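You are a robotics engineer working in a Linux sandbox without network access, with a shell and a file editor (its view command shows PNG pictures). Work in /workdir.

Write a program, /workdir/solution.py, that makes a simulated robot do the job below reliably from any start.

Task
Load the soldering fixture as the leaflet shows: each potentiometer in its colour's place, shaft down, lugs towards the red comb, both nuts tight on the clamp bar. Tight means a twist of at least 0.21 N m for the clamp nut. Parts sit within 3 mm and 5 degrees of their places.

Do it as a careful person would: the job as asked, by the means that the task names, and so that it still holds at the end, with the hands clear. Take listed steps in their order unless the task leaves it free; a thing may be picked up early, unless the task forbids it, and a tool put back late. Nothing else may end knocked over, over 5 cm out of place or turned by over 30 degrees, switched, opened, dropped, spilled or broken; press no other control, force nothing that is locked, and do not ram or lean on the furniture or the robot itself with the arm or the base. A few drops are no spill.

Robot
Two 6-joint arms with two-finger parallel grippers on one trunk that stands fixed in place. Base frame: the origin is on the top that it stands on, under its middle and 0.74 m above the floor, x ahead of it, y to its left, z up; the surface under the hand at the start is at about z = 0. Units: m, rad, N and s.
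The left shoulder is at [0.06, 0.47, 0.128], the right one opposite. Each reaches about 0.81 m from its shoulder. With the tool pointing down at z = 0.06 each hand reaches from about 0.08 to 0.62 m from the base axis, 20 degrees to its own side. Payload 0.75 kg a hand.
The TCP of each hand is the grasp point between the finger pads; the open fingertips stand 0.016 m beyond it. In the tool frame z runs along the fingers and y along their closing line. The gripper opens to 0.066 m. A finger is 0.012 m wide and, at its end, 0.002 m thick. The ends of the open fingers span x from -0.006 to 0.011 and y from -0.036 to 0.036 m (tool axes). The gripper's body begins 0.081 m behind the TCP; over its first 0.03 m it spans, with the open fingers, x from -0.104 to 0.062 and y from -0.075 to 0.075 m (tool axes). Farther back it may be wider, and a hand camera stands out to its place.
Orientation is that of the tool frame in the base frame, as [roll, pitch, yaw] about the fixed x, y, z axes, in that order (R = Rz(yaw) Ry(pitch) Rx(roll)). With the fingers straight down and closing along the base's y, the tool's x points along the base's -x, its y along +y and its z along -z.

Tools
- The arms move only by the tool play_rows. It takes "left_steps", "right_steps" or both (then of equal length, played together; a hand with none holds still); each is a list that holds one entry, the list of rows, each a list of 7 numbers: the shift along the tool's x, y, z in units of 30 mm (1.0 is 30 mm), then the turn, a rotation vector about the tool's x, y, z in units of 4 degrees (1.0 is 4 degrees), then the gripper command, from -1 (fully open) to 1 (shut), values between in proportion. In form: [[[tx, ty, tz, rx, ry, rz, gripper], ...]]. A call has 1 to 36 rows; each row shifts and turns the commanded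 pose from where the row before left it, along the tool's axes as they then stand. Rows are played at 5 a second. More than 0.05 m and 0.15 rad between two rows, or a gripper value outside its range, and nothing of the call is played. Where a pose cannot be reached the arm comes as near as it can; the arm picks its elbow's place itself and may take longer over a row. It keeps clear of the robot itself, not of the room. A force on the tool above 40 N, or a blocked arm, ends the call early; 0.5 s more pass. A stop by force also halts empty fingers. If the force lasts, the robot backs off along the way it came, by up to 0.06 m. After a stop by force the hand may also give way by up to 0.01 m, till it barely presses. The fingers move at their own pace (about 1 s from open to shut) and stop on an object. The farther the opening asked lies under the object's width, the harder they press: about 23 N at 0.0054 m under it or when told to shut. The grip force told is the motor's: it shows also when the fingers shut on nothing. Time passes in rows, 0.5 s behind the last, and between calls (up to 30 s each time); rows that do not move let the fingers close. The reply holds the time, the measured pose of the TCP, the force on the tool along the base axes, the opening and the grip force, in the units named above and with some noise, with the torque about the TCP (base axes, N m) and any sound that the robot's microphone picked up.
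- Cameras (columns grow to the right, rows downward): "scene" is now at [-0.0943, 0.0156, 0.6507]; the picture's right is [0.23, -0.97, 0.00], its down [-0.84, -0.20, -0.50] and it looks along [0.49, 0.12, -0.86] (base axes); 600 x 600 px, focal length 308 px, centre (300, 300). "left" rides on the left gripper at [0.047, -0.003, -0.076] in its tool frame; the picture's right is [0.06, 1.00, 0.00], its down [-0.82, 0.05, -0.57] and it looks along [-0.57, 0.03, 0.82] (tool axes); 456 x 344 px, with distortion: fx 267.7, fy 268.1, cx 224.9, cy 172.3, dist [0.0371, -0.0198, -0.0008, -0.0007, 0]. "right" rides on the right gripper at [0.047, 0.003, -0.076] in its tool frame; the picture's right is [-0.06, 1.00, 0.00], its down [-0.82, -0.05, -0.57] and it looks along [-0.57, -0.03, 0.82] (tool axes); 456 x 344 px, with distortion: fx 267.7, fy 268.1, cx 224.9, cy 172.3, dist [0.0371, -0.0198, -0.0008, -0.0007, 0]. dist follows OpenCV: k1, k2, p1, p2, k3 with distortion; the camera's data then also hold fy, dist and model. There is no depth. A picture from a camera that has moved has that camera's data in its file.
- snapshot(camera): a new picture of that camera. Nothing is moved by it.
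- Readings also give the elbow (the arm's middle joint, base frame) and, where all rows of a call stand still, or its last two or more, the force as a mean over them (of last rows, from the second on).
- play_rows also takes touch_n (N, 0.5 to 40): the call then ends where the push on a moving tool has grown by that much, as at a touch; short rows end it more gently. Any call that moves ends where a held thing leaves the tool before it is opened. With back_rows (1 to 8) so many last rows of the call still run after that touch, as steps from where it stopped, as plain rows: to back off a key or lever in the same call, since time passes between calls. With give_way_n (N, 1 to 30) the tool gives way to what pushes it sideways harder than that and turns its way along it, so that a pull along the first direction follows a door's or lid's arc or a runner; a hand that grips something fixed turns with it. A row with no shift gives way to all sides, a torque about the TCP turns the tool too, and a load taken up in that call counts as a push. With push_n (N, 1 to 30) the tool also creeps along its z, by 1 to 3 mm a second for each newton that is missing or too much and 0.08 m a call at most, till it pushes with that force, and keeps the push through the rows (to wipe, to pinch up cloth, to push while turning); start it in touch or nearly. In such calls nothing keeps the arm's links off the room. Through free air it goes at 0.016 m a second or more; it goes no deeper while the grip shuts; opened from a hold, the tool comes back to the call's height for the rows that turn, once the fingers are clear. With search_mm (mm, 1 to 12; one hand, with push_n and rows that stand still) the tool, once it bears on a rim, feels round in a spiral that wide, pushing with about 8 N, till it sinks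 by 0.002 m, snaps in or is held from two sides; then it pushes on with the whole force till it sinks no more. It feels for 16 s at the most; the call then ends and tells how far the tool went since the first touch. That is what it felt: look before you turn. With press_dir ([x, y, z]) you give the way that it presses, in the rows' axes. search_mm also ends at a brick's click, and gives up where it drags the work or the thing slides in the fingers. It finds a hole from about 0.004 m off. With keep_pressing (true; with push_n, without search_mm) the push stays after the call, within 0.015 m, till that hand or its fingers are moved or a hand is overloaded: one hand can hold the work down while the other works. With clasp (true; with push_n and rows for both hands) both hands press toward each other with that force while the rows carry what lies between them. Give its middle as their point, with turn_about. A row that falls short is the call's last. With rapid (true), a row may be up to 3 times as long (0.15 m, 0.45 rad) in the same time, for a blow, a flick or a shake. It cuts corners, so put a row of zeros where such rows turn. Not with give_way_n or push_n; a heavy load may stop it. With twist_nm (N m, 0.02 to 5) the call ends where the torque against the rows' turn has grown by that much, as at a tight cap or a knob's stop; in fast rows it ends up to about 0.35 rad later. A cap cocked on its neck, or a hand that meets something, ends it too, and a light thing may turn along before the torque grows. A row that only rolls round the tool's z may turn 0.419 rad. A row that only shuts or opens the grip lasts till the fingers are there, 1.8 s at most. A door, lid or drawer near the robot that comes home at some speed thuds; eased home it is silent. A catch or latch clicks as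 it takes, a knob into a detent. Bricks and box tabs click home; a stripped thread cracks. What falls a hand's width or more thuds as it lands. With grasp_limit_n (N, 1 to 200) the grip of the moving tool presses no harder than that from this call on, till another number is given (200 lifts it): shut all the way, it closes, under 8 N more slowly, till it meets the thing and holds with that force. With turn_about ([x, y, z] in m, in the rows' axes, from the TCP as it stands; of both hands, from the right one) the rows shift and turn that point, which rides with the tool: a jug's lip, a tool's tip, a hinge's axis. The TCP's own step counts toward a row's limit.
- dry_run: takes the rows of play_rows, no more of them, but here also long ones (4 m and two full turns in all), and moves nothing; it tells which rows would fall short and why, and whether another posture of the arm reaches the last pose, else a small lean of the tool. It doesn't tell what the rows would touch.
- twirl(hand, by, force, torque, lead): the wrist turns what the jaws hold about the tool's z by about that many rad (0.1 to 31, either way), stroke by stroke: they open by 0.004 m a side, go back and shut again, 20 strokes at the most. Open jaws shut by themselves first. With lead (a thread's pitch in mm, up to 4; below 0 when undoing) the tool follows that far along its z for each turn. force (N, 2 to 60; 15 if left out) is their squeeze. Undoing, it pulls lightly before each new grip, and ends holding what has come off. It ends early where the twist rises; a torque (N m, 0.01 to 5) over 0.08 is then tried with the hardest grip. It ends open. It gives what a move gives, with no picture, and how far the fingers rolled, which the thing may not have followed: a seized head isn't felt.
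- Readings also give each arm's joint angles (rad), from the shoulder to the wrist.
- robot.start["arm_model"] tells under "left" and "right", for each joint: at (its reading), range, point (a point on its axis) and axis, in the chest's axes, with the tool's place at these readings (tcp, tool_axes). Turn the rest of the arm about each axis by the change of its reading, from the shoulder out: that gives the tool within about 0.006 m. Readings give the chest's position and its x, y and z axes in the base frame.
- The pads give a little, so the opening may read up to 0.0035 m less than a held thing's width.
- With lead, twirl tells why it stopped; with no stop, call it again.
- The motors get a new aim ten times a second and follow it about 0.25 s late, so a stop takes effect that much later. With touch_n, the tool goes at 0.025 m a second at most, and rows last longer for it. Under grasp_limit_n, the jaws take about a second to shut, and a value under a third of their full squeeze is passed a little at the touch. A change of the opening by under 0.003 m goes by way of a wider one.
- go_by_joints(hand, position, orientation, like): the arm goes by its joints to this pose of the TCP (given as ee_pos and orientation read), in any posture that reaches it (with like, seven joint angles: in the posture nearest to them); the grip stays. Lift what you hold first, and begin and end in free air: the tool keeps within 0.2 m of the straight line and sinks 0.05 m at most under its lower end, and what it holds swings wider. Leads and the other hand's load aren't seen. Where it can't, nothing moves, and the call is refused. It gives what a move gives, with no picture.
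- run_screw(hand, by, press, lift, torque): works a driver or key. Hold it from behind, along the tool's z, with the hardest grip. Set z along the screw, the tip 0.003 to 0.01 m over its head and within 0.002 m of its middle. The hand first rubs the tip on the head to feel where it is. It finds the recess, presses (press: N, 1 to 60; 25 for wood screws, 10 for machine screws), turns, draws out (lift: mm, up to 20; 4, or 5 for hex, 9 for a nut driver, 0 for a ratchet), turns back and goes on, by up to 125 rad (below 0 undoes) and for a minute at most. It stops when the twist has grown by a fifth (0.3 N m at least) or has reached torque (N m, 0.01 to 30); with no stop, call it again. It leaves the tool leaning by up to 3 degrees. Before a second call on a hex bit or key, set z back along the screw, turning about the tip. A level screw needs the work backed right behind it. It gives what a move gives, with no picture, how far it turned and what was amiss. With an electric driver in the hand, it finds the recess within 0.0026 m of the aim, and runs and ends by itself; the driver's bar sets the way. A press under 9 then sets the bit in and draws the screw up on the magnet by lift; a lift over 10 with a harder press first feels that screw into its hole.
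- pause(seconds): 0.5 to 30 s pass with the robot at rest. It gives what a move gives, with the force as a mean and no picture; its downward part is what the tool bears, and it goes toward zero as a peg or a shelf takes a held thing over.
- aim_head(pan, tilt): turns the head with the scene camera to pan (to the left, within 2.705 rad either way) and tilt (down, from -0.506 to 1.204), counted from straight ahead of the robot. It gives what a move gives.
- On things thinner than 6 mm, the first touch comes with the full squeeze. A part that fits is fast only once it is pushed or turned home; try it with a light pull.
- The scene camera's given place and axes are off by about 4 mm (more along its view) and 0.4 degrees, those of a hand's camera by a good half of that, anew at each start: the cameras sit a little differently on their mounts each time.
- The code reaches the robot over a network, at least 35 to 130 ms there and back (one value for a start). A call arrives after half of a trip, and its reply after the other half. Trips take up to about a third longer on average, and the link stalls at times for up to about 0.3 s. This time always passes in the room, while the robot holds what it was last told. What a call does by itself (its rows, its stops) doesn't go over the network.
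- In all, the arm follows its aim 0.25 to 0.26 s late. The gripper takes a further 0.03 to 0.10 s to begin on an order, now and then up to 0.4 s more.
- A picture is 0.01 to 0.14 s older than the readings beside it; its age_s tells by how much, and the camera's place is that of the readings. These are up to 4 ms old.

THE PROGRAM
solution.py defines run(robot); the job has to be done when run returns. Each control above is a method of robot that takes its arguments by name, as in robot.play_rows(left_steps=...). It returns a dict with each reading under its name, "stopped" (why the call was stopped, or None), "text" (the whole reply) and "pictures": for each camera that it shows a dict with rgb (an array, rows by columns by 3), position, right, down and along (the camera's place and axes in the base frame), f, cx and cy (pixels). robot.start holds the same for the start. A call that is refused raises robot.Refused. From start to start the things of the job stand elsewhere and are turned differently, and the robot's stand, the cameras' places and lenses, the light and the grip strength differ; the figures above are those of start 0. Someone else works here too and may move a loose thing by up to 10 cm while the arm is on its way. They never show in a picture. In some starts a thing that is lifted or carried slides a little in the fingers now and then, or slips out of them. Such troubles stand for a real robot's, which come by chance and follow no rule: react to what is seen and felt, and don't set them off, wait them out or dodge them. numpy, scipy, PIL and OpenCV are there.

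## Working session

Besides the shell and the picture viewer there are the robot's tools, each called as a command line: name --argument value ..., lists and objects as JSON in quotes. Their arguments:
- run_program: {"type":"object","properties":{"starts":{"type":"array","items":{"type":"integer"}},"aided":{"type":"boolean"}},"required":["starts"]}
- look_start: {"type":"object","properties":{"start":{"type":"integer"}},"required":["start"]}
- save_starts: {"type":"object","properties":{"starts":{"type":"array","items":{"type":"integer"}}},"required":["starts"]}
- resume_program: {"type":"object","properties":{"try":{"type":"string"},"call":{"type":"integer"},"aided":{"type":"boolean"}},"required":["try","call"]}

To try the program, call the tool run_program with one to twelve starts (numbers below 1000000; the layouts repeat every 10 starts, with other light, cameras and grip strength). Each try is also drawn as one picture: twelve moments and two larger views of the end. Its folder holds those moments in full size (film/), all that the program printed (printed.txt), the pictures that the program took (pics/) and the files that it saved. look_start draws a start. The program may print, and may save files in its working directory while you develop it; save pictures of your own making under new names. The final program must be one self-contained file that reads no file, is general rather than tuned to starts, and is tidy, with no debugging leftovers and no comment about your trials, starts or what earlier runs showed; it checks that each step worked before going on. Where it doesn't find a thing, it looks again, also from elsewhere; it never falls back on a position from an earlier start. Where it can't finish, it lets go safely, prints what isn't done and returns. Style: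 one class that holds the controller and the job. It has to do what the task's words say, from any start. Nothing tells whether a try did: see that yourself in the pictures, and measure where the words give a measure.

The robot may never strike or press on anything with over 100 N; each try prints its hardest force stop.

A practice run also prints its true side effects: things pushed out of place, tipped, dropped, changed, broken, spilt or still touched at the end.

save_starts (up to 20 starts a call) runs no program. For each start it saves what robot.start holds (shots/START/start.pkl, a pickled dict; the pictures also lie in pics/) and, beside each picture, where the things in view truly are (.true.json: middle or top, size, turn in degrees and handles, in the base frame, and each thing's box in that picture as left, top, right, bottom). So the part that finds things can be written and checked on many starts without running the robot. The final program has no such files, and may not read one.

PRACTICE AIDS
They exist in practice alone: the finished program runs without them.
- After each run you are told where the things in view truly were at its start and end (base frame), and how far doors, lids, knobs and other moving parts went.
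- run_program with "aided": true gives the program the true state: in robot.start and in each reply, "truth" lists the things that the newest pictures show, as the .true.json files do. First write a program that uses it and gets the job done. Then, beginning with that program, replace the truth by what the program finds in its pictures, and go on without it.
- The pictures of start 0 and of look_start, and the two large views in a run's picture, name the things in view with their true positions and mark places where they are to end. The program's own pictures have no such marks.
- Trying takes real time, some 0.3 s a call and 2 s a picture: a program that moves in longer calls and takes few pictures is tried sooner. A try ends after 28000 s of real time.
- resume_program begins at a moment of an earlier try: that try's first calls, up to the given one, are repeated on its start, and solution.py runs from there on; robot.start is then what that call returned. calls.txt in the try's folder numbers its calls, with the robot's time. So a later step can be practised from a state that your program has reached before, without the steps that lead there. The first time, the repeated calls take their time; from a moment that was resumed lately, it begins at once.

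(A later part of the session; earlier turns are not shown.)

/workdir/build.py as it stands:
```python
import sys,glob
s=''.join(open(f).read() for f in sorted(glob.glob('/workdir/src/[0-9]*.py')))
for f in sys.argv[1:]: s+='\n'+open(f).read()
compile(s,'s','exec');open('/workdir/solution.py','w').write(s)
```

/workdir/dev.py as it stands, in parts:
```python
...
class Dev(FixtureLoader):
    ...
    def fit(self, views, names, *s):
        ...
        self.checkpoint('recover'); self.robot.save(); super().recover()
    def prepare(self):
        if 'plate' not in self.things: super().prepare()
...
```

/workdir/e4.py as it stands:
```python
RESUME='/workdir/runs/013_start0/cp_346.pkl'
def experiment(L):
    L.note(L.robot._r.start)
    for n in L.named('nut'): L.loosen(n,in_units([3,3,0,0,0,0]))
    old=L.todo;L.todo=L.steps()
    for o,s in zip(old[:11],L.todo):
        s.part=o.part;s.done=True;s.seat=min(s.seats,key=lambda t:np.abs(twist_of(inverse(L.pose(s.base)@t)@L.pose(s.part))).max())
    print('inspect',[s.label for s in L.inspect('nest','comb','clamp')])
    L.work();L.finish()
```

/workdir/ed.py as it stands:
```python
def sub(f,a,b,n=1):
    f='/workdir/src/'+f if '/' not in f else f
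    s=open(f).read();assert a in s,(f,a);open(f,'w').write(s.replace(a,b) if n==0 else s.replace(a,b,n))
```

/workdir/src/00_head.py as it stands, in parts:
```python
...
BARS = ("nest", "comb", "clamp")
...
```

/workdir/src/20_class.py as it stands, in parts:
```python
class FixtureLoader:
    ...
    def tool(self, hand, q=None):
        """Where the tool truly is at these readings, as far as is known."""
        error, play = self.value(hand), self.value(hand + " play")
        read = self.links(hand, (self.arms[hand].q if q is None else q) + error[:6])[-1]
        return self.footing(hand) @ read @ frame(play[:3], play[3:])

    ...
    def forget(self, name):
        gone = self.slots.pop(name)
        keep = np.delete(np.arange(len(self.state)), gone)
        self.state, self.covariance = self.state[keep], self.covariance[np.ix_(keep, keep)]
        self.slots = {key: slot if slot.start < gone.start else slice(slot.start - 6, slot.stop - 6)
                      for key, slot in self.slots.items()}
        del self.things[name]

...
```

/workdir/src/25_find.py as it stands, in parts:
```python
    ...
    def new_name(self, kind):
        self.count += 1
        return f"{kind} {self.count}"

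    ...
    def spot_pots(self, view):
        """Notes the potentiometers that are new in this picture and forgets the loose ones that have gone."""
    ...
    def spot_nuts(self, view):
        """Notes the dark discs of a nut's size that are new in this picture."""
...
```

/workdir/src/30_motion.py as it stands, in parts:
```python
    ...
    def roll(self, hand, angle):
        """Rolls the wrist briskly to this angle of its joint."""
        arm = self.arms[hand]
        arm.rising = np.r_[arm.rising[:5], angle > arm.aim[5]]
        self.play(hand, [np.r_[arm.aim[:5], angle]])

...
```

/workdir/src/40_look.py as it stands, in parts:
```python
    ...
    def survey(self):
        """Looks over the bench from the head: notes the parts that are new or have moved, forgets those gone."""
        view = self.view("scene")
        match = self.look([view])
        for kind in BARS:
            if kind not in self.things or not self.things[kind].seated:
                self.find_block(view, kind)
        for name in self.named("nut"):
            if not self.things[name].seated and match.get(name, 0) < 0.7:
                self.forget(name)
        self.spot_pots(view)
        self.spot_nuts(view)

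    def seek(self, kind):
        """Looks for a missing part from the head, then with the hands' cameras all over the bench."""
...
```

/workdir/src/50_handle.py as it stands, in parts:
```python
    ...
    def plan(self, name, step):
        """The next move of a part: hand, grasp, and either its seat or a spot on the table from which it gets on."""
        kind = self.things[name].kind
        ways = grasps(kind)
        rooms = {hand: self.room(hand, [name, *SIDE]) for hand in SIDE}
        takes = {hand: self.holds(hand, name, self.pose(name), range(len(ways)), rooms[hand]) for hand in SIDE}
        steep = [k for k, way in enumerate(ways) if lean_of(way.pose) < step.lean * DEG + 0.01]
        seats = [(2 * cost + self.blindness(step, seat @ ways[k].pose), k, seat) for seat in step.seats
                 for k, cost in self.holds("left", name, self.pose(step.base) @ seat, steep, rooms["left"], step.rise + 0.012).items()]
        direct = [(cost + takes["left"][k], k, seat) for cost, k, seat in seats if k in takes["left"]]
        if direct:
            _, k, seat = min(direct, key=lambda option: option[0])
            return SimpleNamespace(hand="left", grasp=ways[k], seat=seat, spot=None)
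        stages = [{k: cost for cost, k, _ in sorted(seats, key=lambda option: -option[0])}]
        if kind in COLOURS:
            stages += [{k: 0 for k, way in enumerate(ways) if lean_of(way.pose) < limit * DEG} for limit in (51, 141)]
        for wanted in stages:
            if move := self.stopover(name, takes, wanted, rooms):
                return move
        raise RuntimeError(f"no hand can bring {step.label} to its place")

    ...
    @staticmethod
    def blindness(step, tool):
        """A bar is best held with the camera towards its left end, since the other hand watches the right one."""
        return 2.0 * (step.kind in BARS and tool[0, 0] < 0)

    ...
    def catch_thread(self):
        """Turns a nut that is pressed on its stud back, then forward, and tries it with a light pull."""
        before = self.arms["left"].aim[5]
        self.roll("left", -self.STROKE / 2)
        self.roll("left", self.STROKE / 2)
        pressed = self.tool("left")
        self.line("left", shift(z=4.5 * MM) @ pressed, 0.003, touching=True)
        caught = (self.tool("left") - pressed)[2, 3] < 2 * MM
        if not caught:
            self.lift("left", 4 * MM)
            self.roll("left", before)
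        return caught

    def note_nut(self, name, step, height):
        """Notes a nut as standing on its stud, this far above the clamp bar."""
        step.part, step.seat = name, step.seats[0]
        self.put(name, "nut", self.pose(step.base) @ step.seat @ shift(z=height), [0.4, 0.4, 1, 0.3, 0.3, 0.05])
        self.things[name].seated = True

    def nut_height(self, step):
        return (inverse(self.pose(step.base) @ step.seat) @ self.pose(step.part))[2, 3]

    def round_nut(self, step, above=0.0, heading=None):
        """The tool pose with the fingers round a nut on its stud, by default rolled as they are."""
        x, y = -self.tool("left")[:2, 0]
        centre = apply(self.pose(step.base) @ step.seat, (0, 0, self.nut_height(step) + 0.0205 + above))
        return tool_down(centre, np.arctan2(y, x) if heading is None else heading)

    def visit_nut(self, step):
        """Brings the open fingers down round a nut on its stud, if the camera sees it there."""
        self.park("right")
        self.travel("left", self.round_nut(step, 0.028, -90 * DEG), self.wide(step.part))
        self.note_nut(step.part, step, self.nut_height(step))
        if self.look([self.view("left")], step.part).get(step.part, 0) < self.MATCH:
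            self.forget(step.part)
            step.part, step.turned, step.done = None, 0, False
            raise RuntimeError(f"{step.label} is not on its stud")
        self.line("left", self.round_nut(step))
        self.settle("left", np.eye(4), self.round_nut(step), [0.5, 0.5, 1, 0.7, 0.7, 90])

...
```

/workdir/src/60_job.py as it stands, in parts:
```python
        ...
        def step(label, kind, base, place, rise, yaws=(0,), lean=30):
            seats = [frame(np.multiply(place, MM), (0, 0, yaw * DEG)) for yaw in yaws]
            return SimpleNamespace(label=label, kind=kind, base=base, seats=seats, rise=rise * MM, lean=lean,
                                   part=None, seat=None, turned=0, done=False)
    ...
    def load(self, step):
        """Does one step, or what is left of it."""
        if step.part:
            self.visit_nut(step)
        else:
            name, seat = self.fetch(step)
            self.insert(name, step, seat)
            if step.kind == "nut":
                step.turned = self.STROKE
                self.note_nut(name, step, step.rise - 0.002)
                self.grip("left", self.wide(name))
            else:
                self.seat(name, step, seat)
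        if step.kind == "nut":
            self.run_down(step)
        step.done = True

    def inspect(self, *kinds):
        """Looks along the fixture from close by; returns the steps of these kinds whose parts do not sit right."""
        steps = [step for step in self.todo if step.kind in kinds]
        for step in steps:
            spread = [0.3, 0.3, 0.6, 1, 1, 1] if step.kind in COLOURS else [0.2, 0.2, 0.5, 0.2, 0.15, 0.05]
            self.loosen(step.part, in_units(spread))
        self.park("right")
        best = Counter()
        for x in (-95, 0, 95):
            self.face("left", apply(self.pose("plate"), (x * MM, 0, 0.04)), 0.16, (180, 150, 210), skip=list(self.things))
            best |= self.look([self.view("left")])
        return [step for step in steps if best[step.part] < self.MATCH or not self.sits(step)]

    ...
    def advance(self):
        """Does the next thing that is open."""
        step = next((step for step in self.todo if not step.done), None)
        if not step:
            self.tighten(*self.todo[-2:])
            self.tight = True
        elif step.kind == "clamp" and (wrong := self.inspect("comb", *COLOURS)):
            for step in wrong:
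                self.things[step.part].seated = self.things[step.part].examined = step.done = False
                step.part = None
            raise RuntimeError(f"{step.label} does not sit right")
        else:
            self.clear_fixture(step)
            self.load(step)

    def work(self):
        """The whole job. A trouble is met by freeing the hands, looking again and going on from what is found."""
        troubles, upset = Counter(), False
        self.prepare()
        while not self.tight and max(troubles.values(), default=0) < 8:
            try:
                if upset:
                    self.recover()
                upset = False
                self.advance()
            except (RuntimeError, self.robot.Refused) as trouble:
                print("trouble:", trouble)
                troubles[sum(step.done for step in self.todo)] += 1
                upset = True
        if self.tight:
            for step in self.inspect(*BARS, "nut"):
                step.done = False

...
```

```bash
cd /workdir && grep -vE "glide|route|settled" runs/018_start0/printed.txt | cut -c1-250 | head -90
```

```text
[350 574s]   fit 97 ['left'] {'plate': 0.95, 'rack': 1.0, 'nest': 0.0, 'comb': 0.99, 'clamp': 0.83, 'green 1': 0.26, 'green 2': 0.14, 'blue 8': 0.82, 'nut 9': 0.89, 'nut 10': 0.9} dl 0.05 0.37 0.26 0.21 0.03 0.11
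[352 577s]   fit 98 ['left'] {'plate': 0.97, 'nest': 0.0, 'comb': 0.99, 'clamp': 0.81, 'green 4': 0.05, 'blue 5': 0.71, 'blue 7': 0.72, 'blue 8': 0.04, 'nut 10': 0.83} dl 0.68 0.11 -0.30 -0.06 -0.13 0.04
[354 579s]   fit 99 ['left'] {'plate': 0.99, 'comb': 0.99, 'clamp': 0.75, 'green 3': 0.11, 'blue 5': 0.46, 'blue 6': 0.55} dl 0.58 0.29 -0.34 -0.02 -0.09 -0.01
[354 579s] SITS comb True 0.61 -0.08 0.15 -0.64 0.00 -0.03
[354 579s] SITS clamp True -1.00 -0.03 0.02 -1.03 0.03 0.01
inspect ['the nest bar']
[354 579s] CHECKPOINT advance 11 354
[354 579s] plan nut 9 371.92 122.23 0.00 0.01 0.05 -0.03 left grasp -0.00 0.00 21.00 90.00 155.88 -0.00 seat 0.8
[356 586s]   fit 100 ['left'] {'plate': 1.0, 'blue 7': 0.29, 'nut 9': 0.78} dl -0.61 0.16 1.13 -0.00 -0.07 0.06
[363 594s]   grip left 0 0.0271 23.1
[366 599s]   fit 101 ['left'] {'plate': 0.79, 'rack': 1.0, 'comb': 0.89, 'clamp': 0.9, 'nut 9': 0.92} dl 0.34 -0.24 0.22 -0.02 0.07 -0.09 | in hand 0.38 -0.75 -0.38 -0.44 -0.23 -0.07
[368 601s]   fit 102 ['left'] {'plate': 0.8, 'rack': 0.83, 'comb': 0.84, 'clamp': 0.89, 'nut 9': 0.87} dl 0.55 0.17 0.18 -0.02 0.03 0.03 | in hand 0.04 -0.06 -0.13 -0.06 0.02 -0.08
[373 607s]  touched nut 9 0.64 -1.31 4.37 -0.26 -0.65 -0.38 z 67.9 push 11.8
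[376 614s]  touched nut 9 0.37 -0.15 -3.48 -0.59 -0.05 -0.65 z 64.8 push -19.2
[376 614s] CATCH True
[377 616s]   grip left 0.0404 0.0409 0.1
[381 622s]   grip left 0 0.029 22.8
[383 626s]   grip left 0.0404 0.0399 0.0
[385 631s]   grip left 0 0.0271 22.7
[387 635s]   grip left 0.0404 0.0399 0.0
[391 641s]   grip left 0 0.0281 23.1
[393 646s]   grip left 0.0404 0.0399 0.0
[397 652s]   grip left 0 0.029 22.8
[399 656s]   grip left 0.0404 0.0399 0.1
[404 664s]   grip left 0 0.029 23.3
[406 668s]   grip left 0.0404 0.0409 0.0
[407 669s] CHECKPOINT advance 12 407
[407 669s] plan nut 10 131.36 82.56 -0.04 -0.01 -0.01 0.00 left grasp -0.00 0.00 21.00 90.00 155.88 -0.00 seat 0.7
[409 677s]   fit 103 ['left'] {'plate': 0.99, 'comb': 0.93, 'nut 10': 0.87} dl 0.74 0.39 -0.08 0.05 -0.22 0.10
[415 684s]   grip left 0 0.0287 22.6
[418 690s]   fit 104 ['left'] {'plate': 0.94, 'nest': 0.86, 'clamp': 0.97, 'blue 6': 0.38, 'nut 10': 0.97} dl -0.07 -0.07 -0.24 0.10 0.01 -0.06 | in hand 0.27 -0.40 -0.27 -0.40 0.01 0.04
[420 692s]   fit 105 ['left'] {'plate': 0.94, 'nest': 0.86, 'clamp': 0.99, 'blue 6': 0.25, 'nut 10': 0.98} dl -0.23 0.27 -0.08 0.01 0.02 0.03 | in hand 0.03 -0.08 -0.13 -0.15 0.06 0.03
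[425 698s]  touched nut 10 0.79 0.89 3.60 -0.35 0.00 0.16 z 66.4 push 0.6
   !! play_rows ['t: 699.6', 'stopped in row 7 (left hand): the held thing left the tool; the commanded pose is now the measured one']
trouble: the left arm stopped: stopped in row 7 (left hand): the held thing left the tool; the commanded pose is now the measured one
[426 700s] CHECKPOINT recover 426
[428 702s]   grip left 0.025 0.0251 0.1
[432 709s]   fit 106 ['scene'] {'plate': 0.64, 'rack': 0.98, 'nest': 0.33, 'comb': 0.56, 'clamp': 0.84, 'nut 9': 1.0}
[432 709s]   fit 107 ['scene'] {'nut 11': 1.0}
[432 709s] SURVEY {'plate': [293.0, 130.0, -0.0], 'leaflet': [487.0, 133.0, -9.0], 'rack': [283.0, 406.0, 0.0], 'nut 11': [341.0, -15.0, -0.0]}
[432 709s] CHECKPOINT advance 12 432
[432 709s] plan nut 11 340.62 -15.36 -0.00 -0.00 -0.00 -0.00 left grasp 0.00 -0.00 21.00 -180.00 0.00 0.00 seat 0.6
[434 717s]   fit 108 ['left'] {'plate': 0.76, 'nest': 0.92, 'comb': 0.23, 'clamp': 0.53, 'blue 6': 0.46, 'nut 11': 0.11} dl 0.29 0.30 0.11 0.04 0.03 -0.09
trouble: the nut part has been moved
[434 717s] CHECKPOINT recover 434
[438 728s]   fit 109 ['scene'] {'plate': 0.65, 'rack': 0.99, 'nest': 0.32, 'comb': 0.55, 'clamp': 0.86, 'nut 9': 1.0, 'nut 11': 1.0}
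[438 728s] SURVEY {'plate': [293.0, 130.0, -0.0], 'leaflet': [487.0, 133.0, -9.0], 'rack': [283.0, 406.0, 0.0], 'nut 11': [340.0, -15.0, -0.0]}
[438 728s] CHECKPOINT advance 12 438
[438 728s] plan nut 11 339.81 -15.22 -0.01 -0.00 -0.00 -0.00 left grasp 0.00 -0.00 21.00 -180.00 0.00 0.00 seat 0.7
[440 736s]   fit 110 ['left'] {'plate': 0.77, 'nest': 0.85, 'comb': 0.23, 'clamp': 0.54, 'blue 6': 0.5, 'nut 11': 0.1} dl 0.24 0.35 0.22 -0.03 0.05 -0.01
trouble: the nut part has been moved
[440 736s] CHECKPOINT recover 440
[444 748s]   fit 111 ['scene'] {'plate': 0.64, 'rack': 0.99, 'nest': 0.32, 'comb': 0.56, 'clamp': 0.84, 'nut 9': 1.0, 'nut 11': 1.0}
[444 748s] SURVEY {'plate': [293.0, 130.0, -0.0], 'leaflet': [487.0, 133.0, -9.0], 'rack': [283.0, 406.0, 0.0], 'nut 11': [339.0, -15.0, -0.0]}
[444 748s] CHECKPOINT advance 12 444
[444 748s] plan nut 11 339.47 -15.17 -0.01 -0.00 -0.00 -0.00 left grasp 0.00 -0.00 21.00 -180.00 0.00 0.00 seat 0.6
[446 756s]   fit 112 ['left'] {'plate': 0.78, 'nest': 0.92, 'comb': 0.22, 'clamp': 0.56, 'blue 6': 0.45, 'nut 11': 0.05} dl 0.05 0.45 0.45 -0.02 0.07 0.06
trouble: the nut part has been moved
[446 756s] CHECKPOINT recover 446
[450 767s]   fit 113 ['scene'] {'plate': 0.64, 'rack': 0.99, 'nest': 0.36, 'comb': 0.52, 'clamp': 0.85, 'nut 9': 1.0, 'nut 11': 1.0}
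[450 767s] SURVEY {'plate': [293.0, 130.0, -0.0], 'leaflet': [487.0, 133.0, -9.0], 'rack': [283.0, 406.0, 0.0], 'nut 11': [339.0, -15.0, -0.0]}
[450 767s] CHECKPOINT advance 12 450
[450 767s] plan nut 11 339.27 -15.13 -0.02 -0.01 -0.01 -0.01 left grasp 0.00 -0.00 21.00 -180.00 0.00 0.00 seat 0.7
[452 775s]   fit 114 ['left'] {'plate': 0.8, 'nest': 1.0, 'comb': 0.25, 'clamp': 0.54, 'blue 6': 0.18, 'nut 11': 0.03} dl 0.20 0.37 0.08 0.01 0.02 -0.03
trouble: the nut part has been moved
[452 775s] CHECKPOINT recover 452
[456 786s]   fit 115 ['scene'] {'plate': 0.64, 'rack': 0.98, 'nest': 0.34, 'comb': 0.55, 'clamp': 0.86, 'nut 9': 1.0, 'nut 11': 1.0}
[456 786s] SURVEY {'plate': [293.0, 130.0, -0.0], 'leaflet': [487.0, 133.0, -9.0], 'rack': [283.0, 406.0, 0.0], 'nut 11': [339.0, -15.0, -0.0]}
[456 786s] CHECKPOINT advance 12 456
[456 786s] plan nut 11 339.13 -15.09 -0.02 -0.01 -0.01 -0.01 left grasp 0.00 -0.00 21.00 -180.00 0.00 0.00 seat 0.7
[458 795s]   fit 116 ['left'] {'plate': 0.76, 'nest': 0.92, 'comb': 0.29, 'clamp': 0.53, 'blue 6': 0.3, 'nut 11': 0.03} dl 0.25 0.20 0.18 0.00 0.02 -0.04
trouble: the nut part has been moved
[458 795s] CHECKPOINT recover 458
[462 806s]   fit 117 ['scene'] {'plate': 0.65, 'rack': 0.99, 'nest': 0.3, 'comb': 0.55, 'clamp': 0.84, 'nut 9': 1.0, 'nut 11': 1.0}
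[462 806s] SURVEY {'plate': [293.0, 130.0, -0.0], 'leaflet': [487.0, 133.0, -9.0], 'rack': [283.0, 406.0, 0.0], 'nut 11': [339.0, -15.0, -0.0]}
[462 806s] CHECKPOINT advance 12 462
[462 806s] plan nut 11 339.03 -15.07 -0.03 -0.01 -0.01 -0.02 left grasp 0.00 -0.00 21.00 -180.00 0.00 0.00 seat 0.7
[464 814s]   fit 118 ['left'] {'plate': 0.76, 'nest': 0.92, 'comb': 0.25, 'clamp': 0.53, 'blue 6': 0.3, 'nut 11': 0.06} dl 0.38 0.44 -0.02 -0.03 0.02 -0.02
trouble: the nut part has been moved
[464 814s] CHECKPOINT recover 464
[468 825s]   fit 119 ['scene'] {'plate': 0.64, 'rack': 0.99, 'nest': 0.34, 'comb': 0.55, 'clamp': 0.85, 'nut 9': 1.0, 'nut 11': 1.0}
[468 825s] SURVEY {'plate': [293.0, 130.0, -0.0], 'leaflet': [487.0, 133.0, -9.0], 'rack': [283.0, 406.0, 0.0], 'nut 11': [339.0, -15.0, -0.0]}
[468 825s] CHECKPOINT advance 12 468
[468 825s] plan nut 11 338.95 -15.04 -0.03 -0.02 -0.02 -0.02 left grasp 0.00 -0.00 21.00 -180.00 0.00 0.00 seat 0.7
[470 834s]   fit 120 ['left'] {'plate': 0.82, 'nest': 0.77, 'comb': 0.25, 'clamp': 0.5, 'blue 6': 0.2, 'nut 11': 0.04} dl 0.14 0.12 0.13 0.03 0.02 -0.04
trouble: the nut part has been moved
Not done: the right nut, tightening the nuts
```

```bash
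cd /workdir && sed -n '/^\[418/,/^\[428/p' runs/018_start0/printed.txt | cut -c1-220; python - <<'E'
import cv2,numpy as np,pickle
ims=[cv2.imread(f'/workdir/runs/018_start0/f{k}_left.jpg') for k in ('097','098','105','108')]
cv2.imwrite('/workdir/tmp/v.jpg',np.vstack([np.hstack(ims[:2]),np.hstack(ims[2:])]))
s,log=pickle.load(open('/workdir/runs/018_start0/log.pkl','rb'))
for i in range(425-347-2,428-346):
    n,k,r=log[i];print(i+347,n,[r.get(x) for x in('left_ee_pos','left_opening','left_grip_force','left_wrist_force')],r.get('left_joint angles'))
E
```

```text
[418 690s]   fit 104 ['left'] {'plate': 0.94, 'nest': 0.86, 'clamp': 0.97, 'blue 6': 0.38, 'nut 10': 0.97} dl -0.07 -0.07 -0.24 0.10 0.01 -0.06 | in hand 0.27 -0.40 -0.27 -0.40 0.01 0.04
[419 692s]   glide l 4  dq [ 0.84  1.85  0.61 -0.51  1.75 -0.96] miss mm [ 0.07  0.65 -1.18] F [0.5, -0.6, 0.8]
[420 692s]   fit 105 ['left'] {'plate': 0.94, 'nest': 0.86, 'clamp': 0.99, 'blue 6': 0.25, 'nut 10': 0.98} dl -0.23 0.27 -0.08 0.01 0.02 0.03 | in hand 0.03 -0.08 -0.13 -0.15 0.06 0.03
[421 693s]   glide l 1  dq [-2.3   7.01 -7.01 -3.36  7.83 -1.76] miss mm [-1.86 -0.59 -1.71] F [-3.2, 7.0, 1.2]
[422 694s]   glide l 1  dq [-0.07 -0.34  0.91 -7.45 -0.74  7.9 ] miss mm [-1.38 -0.66 -0.11] F [1.1, -1.7, 5.8]
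[423 695s]   glide l 1  dq [ 1.18 -0.64  1.49  3.46 -0.77  2.74] miss mm [ 1.12  0.73 -0.08] F [-0.6, -0.6, 1.8]
[424 696s]   glide l 1  dq [0.04 0.34 2.43 5.02 0.1  0.05] miss mm [ 0.66  0.96 -0.89] F [-0.4, 2.3, 2.0]
[424 696s]  settled 0.74 1.06 -2.76 0.56 0.18 -0.01
[425 698s]   glide l 4 touch dq [ 3.13 -9.53  5.28 -2.81 -1.16  0.5 ] miss mm [0.77 1.01 3.61] F [4.9, -5.7, 0.6]
[425 698s]  touched nut 10 0.79 0.89 3.60 -0.35 0.00 0.16 z 66.4 push 0.6
   !! play_rows ['t: 699.6', 'stopped in row 7 (left hand): the held thing left the tool; the commanded pose is now the measured one']
trouble: the left arm stopped: stopped in row 7 (left hand): the held thing left the tool; the commanded pose is now the measured one
[426 700s] CHECKPOINT recover 426
[428 702s]   grip left 0.025 0.0251 0.1
423 play_rows [[0.3039, -0.006, 0.0891], 0.0287, 22.4, [-0.6, -0.6, 1.8]] [1.117, 0.752, 0.0, 0.88, -0.051, 1.576, 0.065]
424 play_rows [[0.3035, -0.0057, 0.0882], 0.0287, 22.8, [-0.4, 2.3, 2.0]] [1.117, 0.752, 0.0, 0.881, -0.049, 1.574, 0.066]
425 play_rows [[0.3034, -0.0055, 0.0879], 0.0287, 23.1, [4.9, -5.7, 0.6]] [1.115, 0.737, 0.0, 0.913, -0.045, 1.545, 0.068]
426 play_rows [[0.2877, -0.0157, 0.0888], 0.0, 14.6, [1.5, -1.3, 1.1]] [1.14, 0.731, 0.0, 0.916, -0.021, 1.531, 2.121]
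427 pause [[0.2876, -0.0157, 0.0887], 0.0, 14.1, [0.9, -2.2, 0.2]] [1.14, 0.731, 0.0, 0.918, -0.021, 1.529, 2.119]
428 play_rows [[0.2869, -0.016, 0.0885], 0.0251, 0.1, [0.5, -1.0, 1.1]] [1.14, 0.731, 0.0, 0.918, -0.017, 1.531, 2.112]
```

View /workdir/tmp/v.jpg

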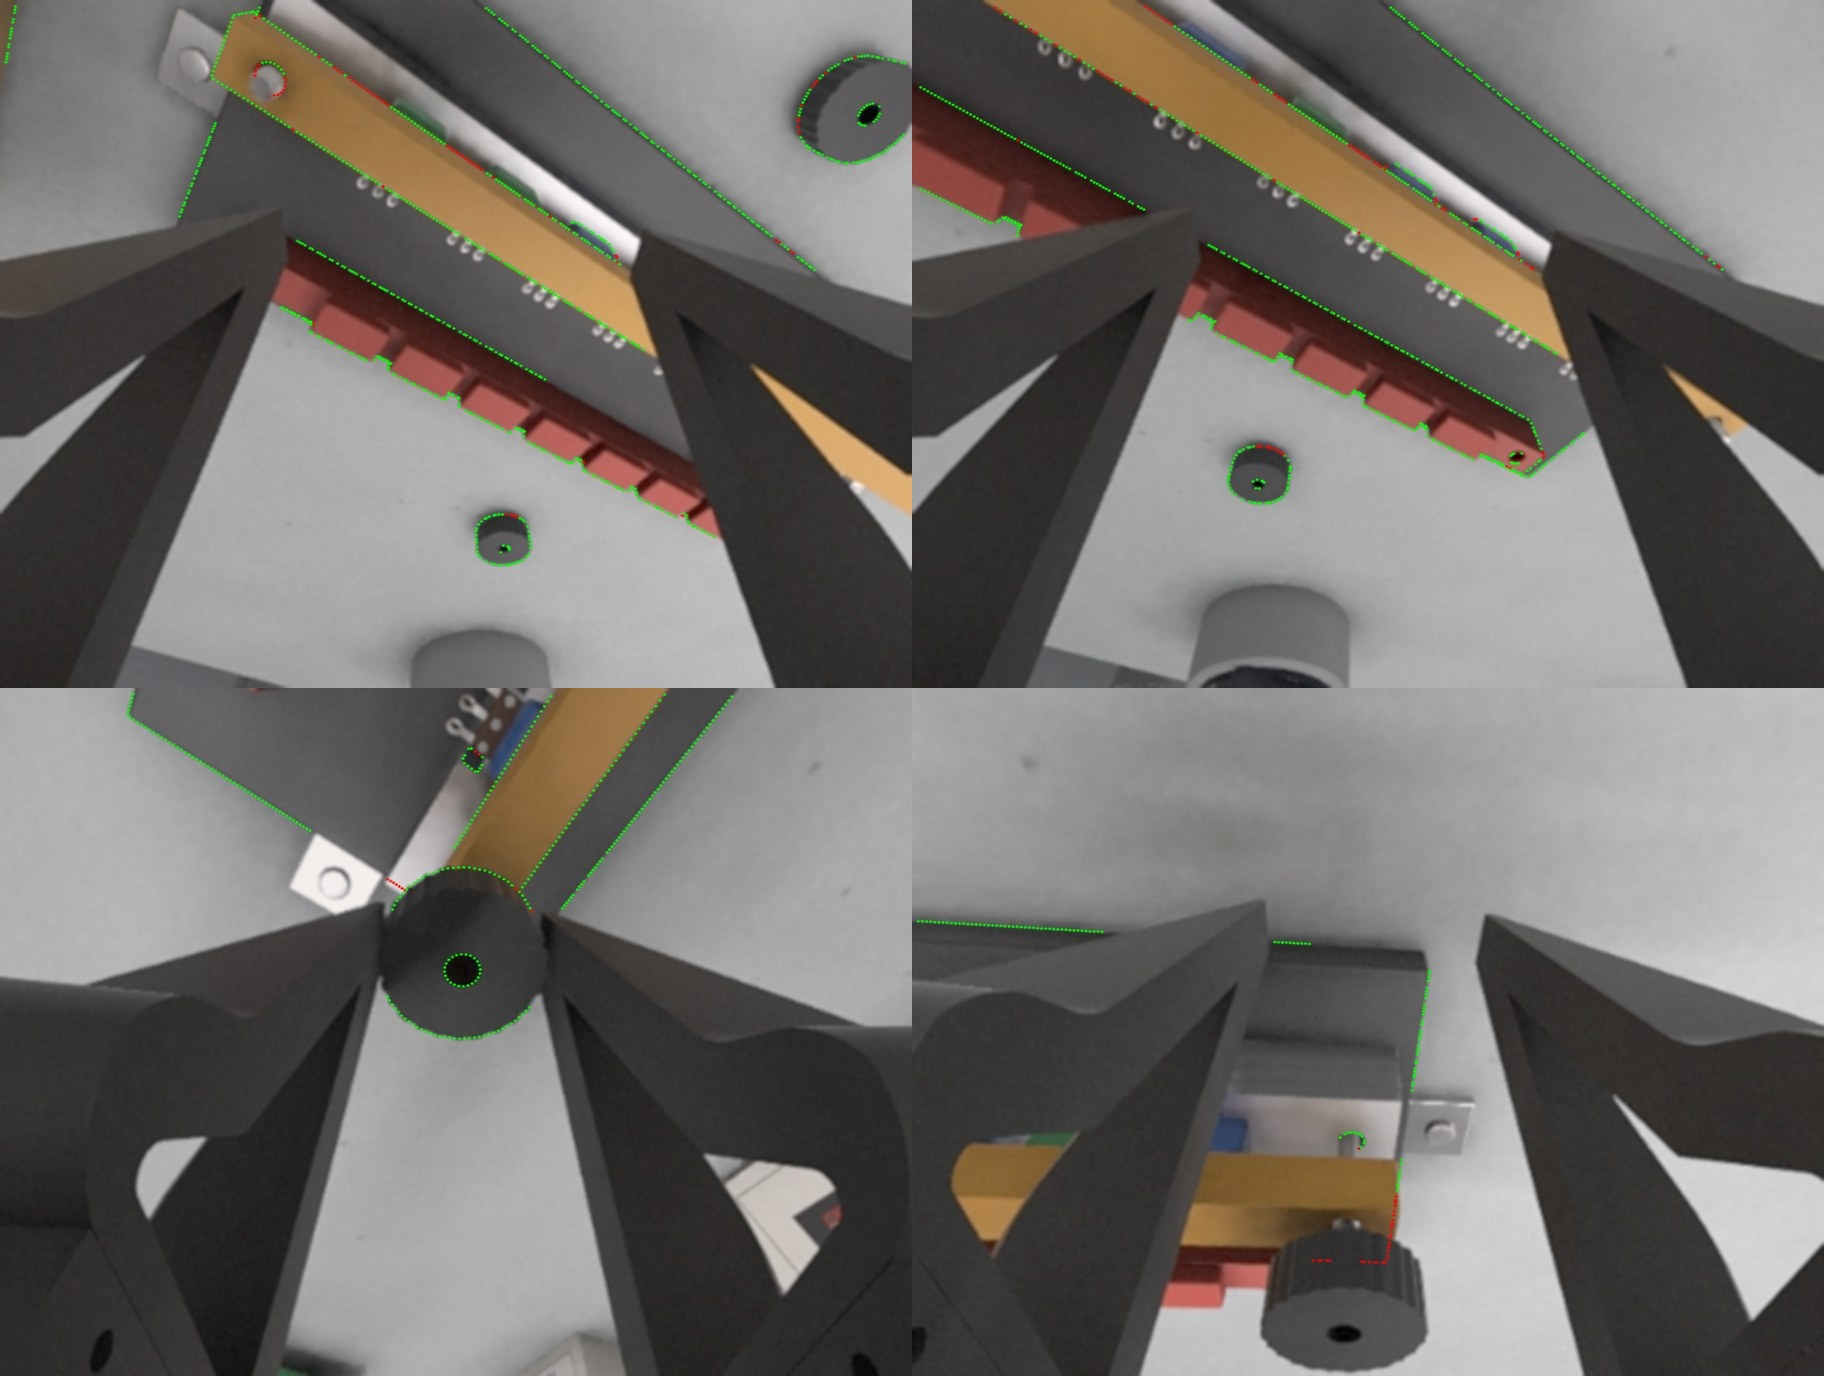

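```bash
cd /workdir && python - <<'E'
import cv2,numpy as np,pickle
s,log=pickle.load(open('/workdir/runs/018_start0/log.pkl','rb'))
for i in list(range(372-347,408-347))+list(range(423-347,427-347)):
    n,k,r=log[i];print(i+347,n,len(k['left_steps'][0]) if 'left_steps' in k else '',np.round(np.sum(k['left_steps'][0],0)[:6]*[30,30,30,4,4,4],1) if 'left_steps' in k else '',[r.get(x) for x in('left_ee_pos','left_opening','left_wrist_force','left_wrist_torque')],r.get('left_joint angles',[0])[-1])
E
```

```text
372 play_rows 1 [-0.1 -0.2 -0.   0.1 -0.   0.1] [[0.302, 0.2789, 0.0906], 0.0271, [2.2, -1.4, -1.5], [0.02, 0.02, 0.05]] -0.34
373 play_rows 7 [ 0.1 -1.2 15.3  0.2  1.6  0.5] [[0.3018, 0.2772, 0.088], 0.0271, [-3.5, 2.6, 11.8], [0.0, 0.04, 0.03]] -0.34
374 play_rows 8 [   0.     0.     0.     0.     0.  -163.5] [[0.3016, 0.2762, 0.0863], 0.0271, [-0.9, -1.0, 7.8], [0.08, 0.03, -0.34]] 2.475
375 play_rows 13 [  0.    0.    0.    0.    0.  286.5] [[0.3034, 0.2788, 0.0839], 0.0271, [3.1, -1.8, 1.9], [0.02, -0.06, 0.03]] -2.478
376 play_rows 6 [  4.1   1.9 -16.8  -1.4   1.9  -0.6] [[0.3032, 0.2786, 0.085], 0.0271, [2.7, 0.5, -19.2], [-0.16, -0.11, -0.04]] -2.491
377 play_rows 1 [0. 0. 0. 0. 0. 0.] [[0.3031, 0.2788, 0.0852], 0.0409, [-0.3, 0.3, -1.0], [-0.07, -0.07, -0.03]] -2.491
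378 play_rows 13 [   0.     0.     0.     0.     0.  -286.1] [[0.3039, 0.2761, 0.0911], 0.0409, [0.7, -1.6, -0.7], [-0.03, 0.08, -0.01]] 2.501
379 play_rows 2 [-3.7  2.5  6.7 -0.6  0.9  0.6] [[0.3024, 0.2774, 0.0867], 0.0409, [2.1, -2.0, 0.5], [0.09, 0.0, -0.01]] 2.482
380 play_rows 3 [-0.7  0.6  0.6  0.   0.  -9.9] [[0.3008, 0.2779, 0.0863], 0.0409, [2.2, -2.8, 0.3], [0.09, 0.06, -0.03]] 2.641
381 play_rows 1 [0. 0. 0. 0. 0. 0.] [[0.3013, 0.2783, 0.0861], 0.029, [3.2, -3.5, 0.1], [0.12, 0.15, -0.02]] 2.646
382 play_rows 13 [  0.    0.    0.    0.    0.  294.6] [[0.3015, 0.2788, 0.0855], 0.029, [3.2, -3.8, -1.8], [0.08, 0.06, 0.04]] -2.484
383 play_rows 1 [0. 0. 0. 0. 0. 0.] [[0.3016, 0.2789, 0.0856], 0.0399, [0.0, 1.7, -0.4], [-0.04, -0.04, -0.04]] -2.489
384 play_rows 13 [   0.     0.     0.     0.     0.  -286.5] [[0.3012, 0.279, 0.0857], 0.0399, [0.6, -0.4, -0.2], [-0.02, 0.0, -0.01]] 2.501
385 play_rows 1 [0. 0. 0. 0. 0. 0.] [[0.3012, 0.279, 0.0858], 0.0271, [-0.4, 0.4, -0.6], [-0.01, 0.16, -0.01]] 2.513
386 play_rows 13 [  0.    0.    0.    0.    0.  286.5] [[0.301, 0.2789, 0.0853], 0.0271, [2.6, -2.1, -2.4], [0.03, 0.14, 0.06]] -2.485
387 play_rows 1 [0. 0. 0. 0. 0. 0.] [[0.3011, 0.2791, 0.0854], 0.0399, [0.3, 0.4, 0.4], [-0.02, -0.02, -0.01]] -2.492
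388 play_rows 13 [   0.     0.     0.     0.     0.  -286.5] [[0.3005, 0.2797, 0.0856], 0.0399, [1.4, -1.0, -1.0], [0.03, 0.04, 0.01]] 2.499
389 play_rows 2 [ 2.3 -0.3  7.8 -0.6 -0.3  2.1] [[0.3008, 0.2773, 0.0847], 0.0399, [-1.4, 0.6, -0.3], [0.05, 0.06, 0.02]] 2.468
390 play_rows 2 [-2.7  0.2  0.5 -0.1 -0.8 -0.2] [[0.3014, 0.2786, 0.0842], 0.0399, [-0.3, 0.2, 0.9], [-0.08, -0.02, -0.01]] 2.48
391 play_rows 1 [0. 0. 0. 0. 0. 0.] [[0.3008, 0.2793, 0.0842], 0.0281, [1.2, 0.4, 1.1], [-0.04, -0.02, -0.06]] 2.48
392 play_rows 13 [  0.    0.    0.    0.    0.  284.8] [[0.301, 0.2788, 0.0834], 0.0271, [-0.9, 1.2, 0.6], [-0.32, -0.12, 0.01]] -2.482
393 play_rows 1 [0. 0. 0. 0. 0. 0.] [[0.3011, 0.2791, 0.0833], 0.0399, [0.1, -0.6, 0.5], [0.05, 0.07, 0.02]] -2.491
394 play_rows 13 [   0.     0.     0.     0.     0.  -286.5] [[0.3011, 0.2795, 0.0833], 0.0399, [-1.4, 0.9, 0.3], [-0.06, -0.03, -0.01]] 2.494
395 play_rows 2 [ 1.8 -0.1 -0.   0.   0.5  0.2] [[0.3019, 0.2778, 0.083], 0.0399, [0.1, 0.8, 0.9], [0.05, 0.0, -0.05]] 2.505
396 play_rows 2 [-1.8  1.3 -0.  -0.4 -0.5 -2.2] [[0.301, 0.2784, 0.0831], 0.0399, [-1.1, 0.5, 0.3], [-0.05, -0.04, -0.01]] 2.534
397 play_rows 1 [0. 0. 0. 0. 0. 0.] [[0.3009, 0.2791, 0.0829], 0.029, [-0.8, 0.5, 0.2], [-0.02, -0.1, -0.03]] 2.536
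398 play_rows 13 [  0.    0.    0.    0.    0.  288.4] [[0.3007, 0.2787, 0.0823], 0.029, [0.1, -0.8, 0.5], [0.14, 0.02, 0.05]] -2.48
399 play_rows 1 [0. 0. 0. 0. 0. 0.] [[0.3002, 0.2793, 0.0823], 0.0399, [-0.7, 0.8, 0.3], [-0.07, -0.06, -0.03]] -2.494
400 play_rows 13 [   0.     0.     0.     0.     0.  -286.5] [[0.3001, 0.2797, 0.0823], 0.0399, [-0.5, 0.4, 0.1], [0.0, -0.02, -0.01]] 2.499
401 play_rows 3 [ 1.5 -1.3 -0.   0.4  0.4 15.3] [[0.3021, 0.2784, 0.0821], 0.0399, [0.4, 0.9, 0.7], [0.04, 0.08, -0.03]] 2.238
402 play_rows 2 [-0.2  2.6 -0.  -0.7 -0.1 -7.3] [[0.3, 0.2789, 0.0822], 0.0399, [0.4, -0.1, 0.3], [-0.04, -0.02, -0.03]] 2.358
403 play_rows 2 [ 0.7 -2.4 -0.   0.7  0.2 -1.4] [[0.301, 0.2791, 0.0823], 0.0399, [-1.9, 1.1, 0.0], [0.08, 0.04, 0.02]] 2.393
404 play_rows 1 [0. 0. 0. 0. 0. 0.] [[0.3013, 0.2781, 0.082], 0.029, [-0.7, 1.2, 5.6], [0.06, 0.03, 0.0]] 2.393
405 play_rows 13 [  0.    0.    0.    0.    0.  279.9] [[0.3014, 0.2788, 0.0816], 0.029, [2.7, 0.3, -0.9], [0.02, 0.11, 0.06]] -2.477
406 play_rows 1 [0. 0. 0. 0. 0. 0.] [[0.3013, 0.2785, 0.0817], 0.0409, [-0.2, 1.6, 0.4], [-0.06, -0.03, 0.0]] -2.485
407 play_rows 5 [ -0.2  -1.  -28.    0.    0.    0. ] [[0.2993, 0.2798, 0.1012], 0.0409, [0.6, 0.7, -1.2], [-0.06, -0.05, -0.01]] -2.485
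423 play_rows 2 [-0.   0.8 -0.  -0.2 -0.  -0.4] [[0.3039, -0.006, 0.0891], 0.0287, [-0.6, -0.6, 1.8], [-0.02, 0.0, -0.04]] 0.065
424 play_rows 2 [-0.3 -1.9 -0.   0.6 -0.1 -0. ] [[0.3035, -0.0057, 0.0882], 0.0287, [-0.4, 2.3, 2.0], [-0.02, 0.16, 0.04]] 0.066
425 play_rows 5 [ -0.7  -0.2 -20.    0.2  -3.2  -0. ] [[0.3034, -0.0055, 0.0879], 0.0287, [4.9, -5.7, 0.6], [0.13, 0.08, 0.0]] 0.068
426 play_rows 7 [   0.     0.     0.     0.     0.  -139.4] [[0.2877, -0.0157, 0.0888], 0.0, [1.5, -1.3, 1.1], [0.09, 0.07, 0.02]] 2.121
```

```bash
cd /workdir && python - <<'E'
from ed import sub
sub('50_handle.py','''        """Turns a nut that is pressed on its stud back, then forward, and tries it with a light pull."""
        before = self.arms["left"].aim[5]
        self.roll("left", -self.STROKE / 2)
''','''        """Gives a nut that is pressed on its stud a first stroke, and tries it with a light pull."""
        before = self.arms["left"].aim[5]
''')
sub('50_handle.py','''    def blindness(step, tool):
        """A bar is best held with the camera towards its left end, since the other hand watches the right one."""
        return 2.0 * (step.kind in BARS and tool[0, 0] < 0)''','''    def awkwardness(step, tool):
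        """The camera best looks to the left: the other hand watches a bar's right end, and a nut gets a whole stroke."""
        return 4 * (1 - tool[0, 0]) if step.kind == "nut" else 2.0 * (step.kind in BARS and tool[0, 0] < 0)''')
sub('50_handle.py','self.blindness(','self.awkwardness(')
sub('50_handle.py','0.0205 + above','0.0198 + above')
sub('60_job.py','(180, 150, 210)','(0, -30, 30, -60)')
sub('60_job.py','self.inspect(*BARS, "nut")','self.inspect("comb", "clamp", "nut")')
sub('60_job.py','''                step.turned = self.STROKE
                self.note_nut(name, step, step.rise - 0.002)
''','''                self.start_nut(name, step)
''')
sub('50_handle.py','''    def nut_height(self, step):''','''    def start_nut(self, name, step):
        """Notes a nut as having had its first stroke."""
        step.turned = self.STROKE
        self.note_nut(name, step, step.rise - 0.002)

    def drop_nut(self, step):
        self.forget(step.part)
        step.part, step.done = None, False

    def nut_height(self, step):''')
sub('50_handle.py','''            self.forget(step.part)
            step.part, step.turned, step.done = None, 0, False
''','''            self.drop_nut(step)
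''')
sub('40_look.py','''        self.spot_pots(view)
        self.spot_nuts(view)

    def seek''','''        step = self.open_step()
        if step and step.kind == "nut" and not step.part:
            self.start_nut(self.new_name("nut"), step)
            if self.fit([view], [step.part]).get(step.part, 0) < 0.7:
                self.drop_nut(step)
        self.spot_pots(view)
        self.spot_nuts(view)

    def seek''')
sub('60_job.py','''        step = next((step for step in self.todo if not step.done), None)
        if not step:''','''        if not (step := self.open_step()):''')
sub('60_job.py','''    def prepare(self):''','''    def open_step(self):
        return next((step for step in self.todo if not step.done), None)

    def prepare(self):''')
sub('./e4.py',"    print('inspect',[s.label for s in L.inspect('nest','comb','clamp')])\n","")
E
python build.py dev.py e4.py
```

```text
(no output)
```

resume_program --try "013_start0" --call 346

```text
start 0: the program ran to its end; ended at 1521 s after 281 calls; force stops 0; side effects: none; picture: runs/019_start0/film.png
truly, at the start (base frame, m): nest bar middle [0.205, -0.105, 0.013], turned -4.0 degrees; clamp bar middle [0.225, -0.197, 0.007], turned 13.0 degrees; lead comb middle [0.294, -0.278, 0.014], turned -177.0 degrees; green potentiometer middle [0.141, 0.342, 0.016], turned 21.0 degrees; green potentiometer middle [0.395, 0.313, 0.016], turned 61.0 degrees; blue potentiometer middle [0.352, 0.523, 0.016], turned 94.0 degrees; green potentiometer middle [0.389, 0.175, 0.016], turned 38.0 degrees; blue potentiometer middle [0.44, 0.332, 0.016], turned -13.0 degrees; blue potentiometer middle [0.343, 0.28, 0.016], turned 44.0 degrees; green potentiometer middle [0.247, 0.542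, 0.016], turned 86.0 degrees; blue potentiometer middle [0.157, 0.233, 0.016], turned -151.0 degrees; clamp nut middle [0.138, 0.082, 0.008], turned 68.0 degrees; clamp nut middle [0.377, 0.122, 0.008], turned 94.0 degrees; thumb nut middle [0.403, -0.468, 0.008], turned 90.0 degrees; thumb nut middle [0.338, -0.468, 0.008], turned 90.0 degrees; spacer middle [0.273, -0.468, 0.017], turned 90.0 degrees
truly, at the end (base frame, m): nest bar middle [0.298, 0.129, 0.025], turned -90.0 degrees; clamp bar middle [0.298, 0.13, 0.053], turned -90.0 degrees; lead comb middle [0.233, 0.13, 0.026], turned 90.0 degrees; green potentiometer middle [0.293, 0.145, 0.03], turned -90.0 degrees; green potentiometer middle [0.293, 0.206, 0.03], turned -90.0 degrees; blue potentiometer middle [0.292, 0.02, 0.03], turned -89.0 degrees; green potentiometer middle [0.293, 0.238, 0.03], turned -90.0 degrees; blue potentiometer middle [0.292, 0.083, 0.03], turned -90.0 degrees; blue potentiometer middle [0.292, 0.114, 0.03], turned -90.0 degrees; green potentiometer middle [0.292, 0.052, 0.03], turned -89.0 degrees; blue potentiometer middle [0.292, 0.176, 0.03], turned -90.0 degrees; clamp nut middle [0.298, -0.012, 0.068], turned -19.0 degrees; clamp nut middle [0.298, 0.272, 0.067], turned -171.0 degrees; potentiometer rack middle [0.288, 0.405, 0.012], turned -90.0 degrees; dimmer board middle [0.308, -0.365, 0.029], turned 0.0 degrees; spacer middle [0.273, -0.468, 0.017], turned 90.0 degrees
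  glide l 1  dq [ 0.52  3.97  0.66  1.16 -0.29  3.27] miss mm [-0.05  0.51 -1.44] F [-1.2, -0.1, 1.2]
[614 1488s]   glide l 1  dq [ 2.44  2.31  0.49 -0.84 -1.2   6.05] miss mm [ 0.37  0.52 -0.86] F [2.5, -2.8, -0.1]
[615 1489s]   glide l 1  dq [ 0.94  1.59  0.66  3.49 -0.23 -0.64] miss mm [ 0.37  0.87 -0.68] F [1.8, -2.1, -1.9]
[616 1490s]   glide l 1  dq [ 1.91  0.71  0.35 -7.65  0.26  1.42] miss mm [-0.6  -0.45 -0.3 ] F [2.1, -1.0, -1.7]
[616 1490s]  settled -0.38 -0.61 0.20 0.67 -0.41 2.67
   !! twirl ['t: 1505.2', 'fingers rolled: 0.873', 'strokes: 2', 'stopped: the twist at the wrist rose to the torque asked for']
[617 1505s] TWIRL 12 {'torque': 0.3} the twist at the wrist rose to the torque asked for
[618 1506s]   grip left 0.0404 0.0406 0.2
[620 1508s]   route left 0.018 2 [296.35 228.66 115.62] [-0.78  0.03  1.92  0.03  1.23  0.27] 0.1
[621 1512s]   glide l 15  dq [ 2.94 -2.06 -4.13 -2.02 10.24  3.43] miss mm [-0.1   0.99  1.88] F [-1.9, 3.2, -1.1]
[622 1512s]   fit 120 ['left'] {'plate': 0.98, 'nest': 0.84, 'comb': 0.99, 'clamp': 0.76, 'green 1': 0.3, 'green 3': 0.73, 'green 4': 0.45, 'blue 5': 0.5, 'blue 7': 0.5, 'blue 8': 0.45, 'nut 9': 0.62, 'nut 10': 0.85} dl 0.12 0.11 0.70 0.11 0.00 -0.03
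[622 1512s]   route left 0.018 2 [296.32 133.66 115.62] [-0.94  0.25  1.62  0.03  1.31  0.1 ] 0.0
[623 1515s]   glide l 5  dq [ 4.19  0.53 -2.19  3.55  1.17  5.29] miss mm [2.19 1.16 0.41] F [-2.2, 4.0, -0.7]
[624 1515s]   fit 121 ['left'] {'plate': 1.0, 'nest': 0.79, 'comb': 0.97, 'clamp': 0.92, 'green 3': 0.75, 'blue 5': 0.45, 'blue 6': 0.67, 'blue 7': 0.55, 'nut 10': 0.86} dl 0.24 0.37 0.02 0.13 -0.01 -0.09
[624 1515s]   route left 0.018 2 [296.3   38.65 115.62] [-1.06  0.53  1.18  0.04  1.47 -0.01] 0.0
[625 1517s]   glide l 6  dq [-0.64  0.15 -5.42 -0.85  4.78  0.68] miss mm [-0.26 -0.54  1.53] F [-2.9, 5.6, -1.3]
[626 1517s]   fit 122 ['left'] {'plate': 0.99, 'nest': 0.81, 'comb': 0.92, 'clamp': 0.83, 'blue 6': 0.47, 'nut 10': 0.92} dl 0.45 0.39 -0.05 0.20 0.03 -0.01
[626 1517s] SITS comb True 0.77 0.31 0.00 -0.67 0.18 -0.02
[626 1517s] SITS clamp True -1.00 0.11 -0.14 -0.22 0.03 0.11
[626 1517s] SITS nut 9 True -0.53 -0.51 0.36 0.03 -0.15 0.01
[626 1517s] SITS nut 10 True -0.57 0.36 0.08 -0.11 0.03 0.01
[626 1517s]   route left 0.018 2 [330. 420. 280.] [-0.19 -0.22  1.64  0.04  1.76 -0.19] 0.0
[627 1521s]   glide l 13  dq [-1.99  0.81  4.82  2.59 -2.07 -0.22] miss mm [-0.21 -0.03 -1.66] F [3.2, -0.7, 1.5]
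The fixture is loaded and both nuts are tight.
```

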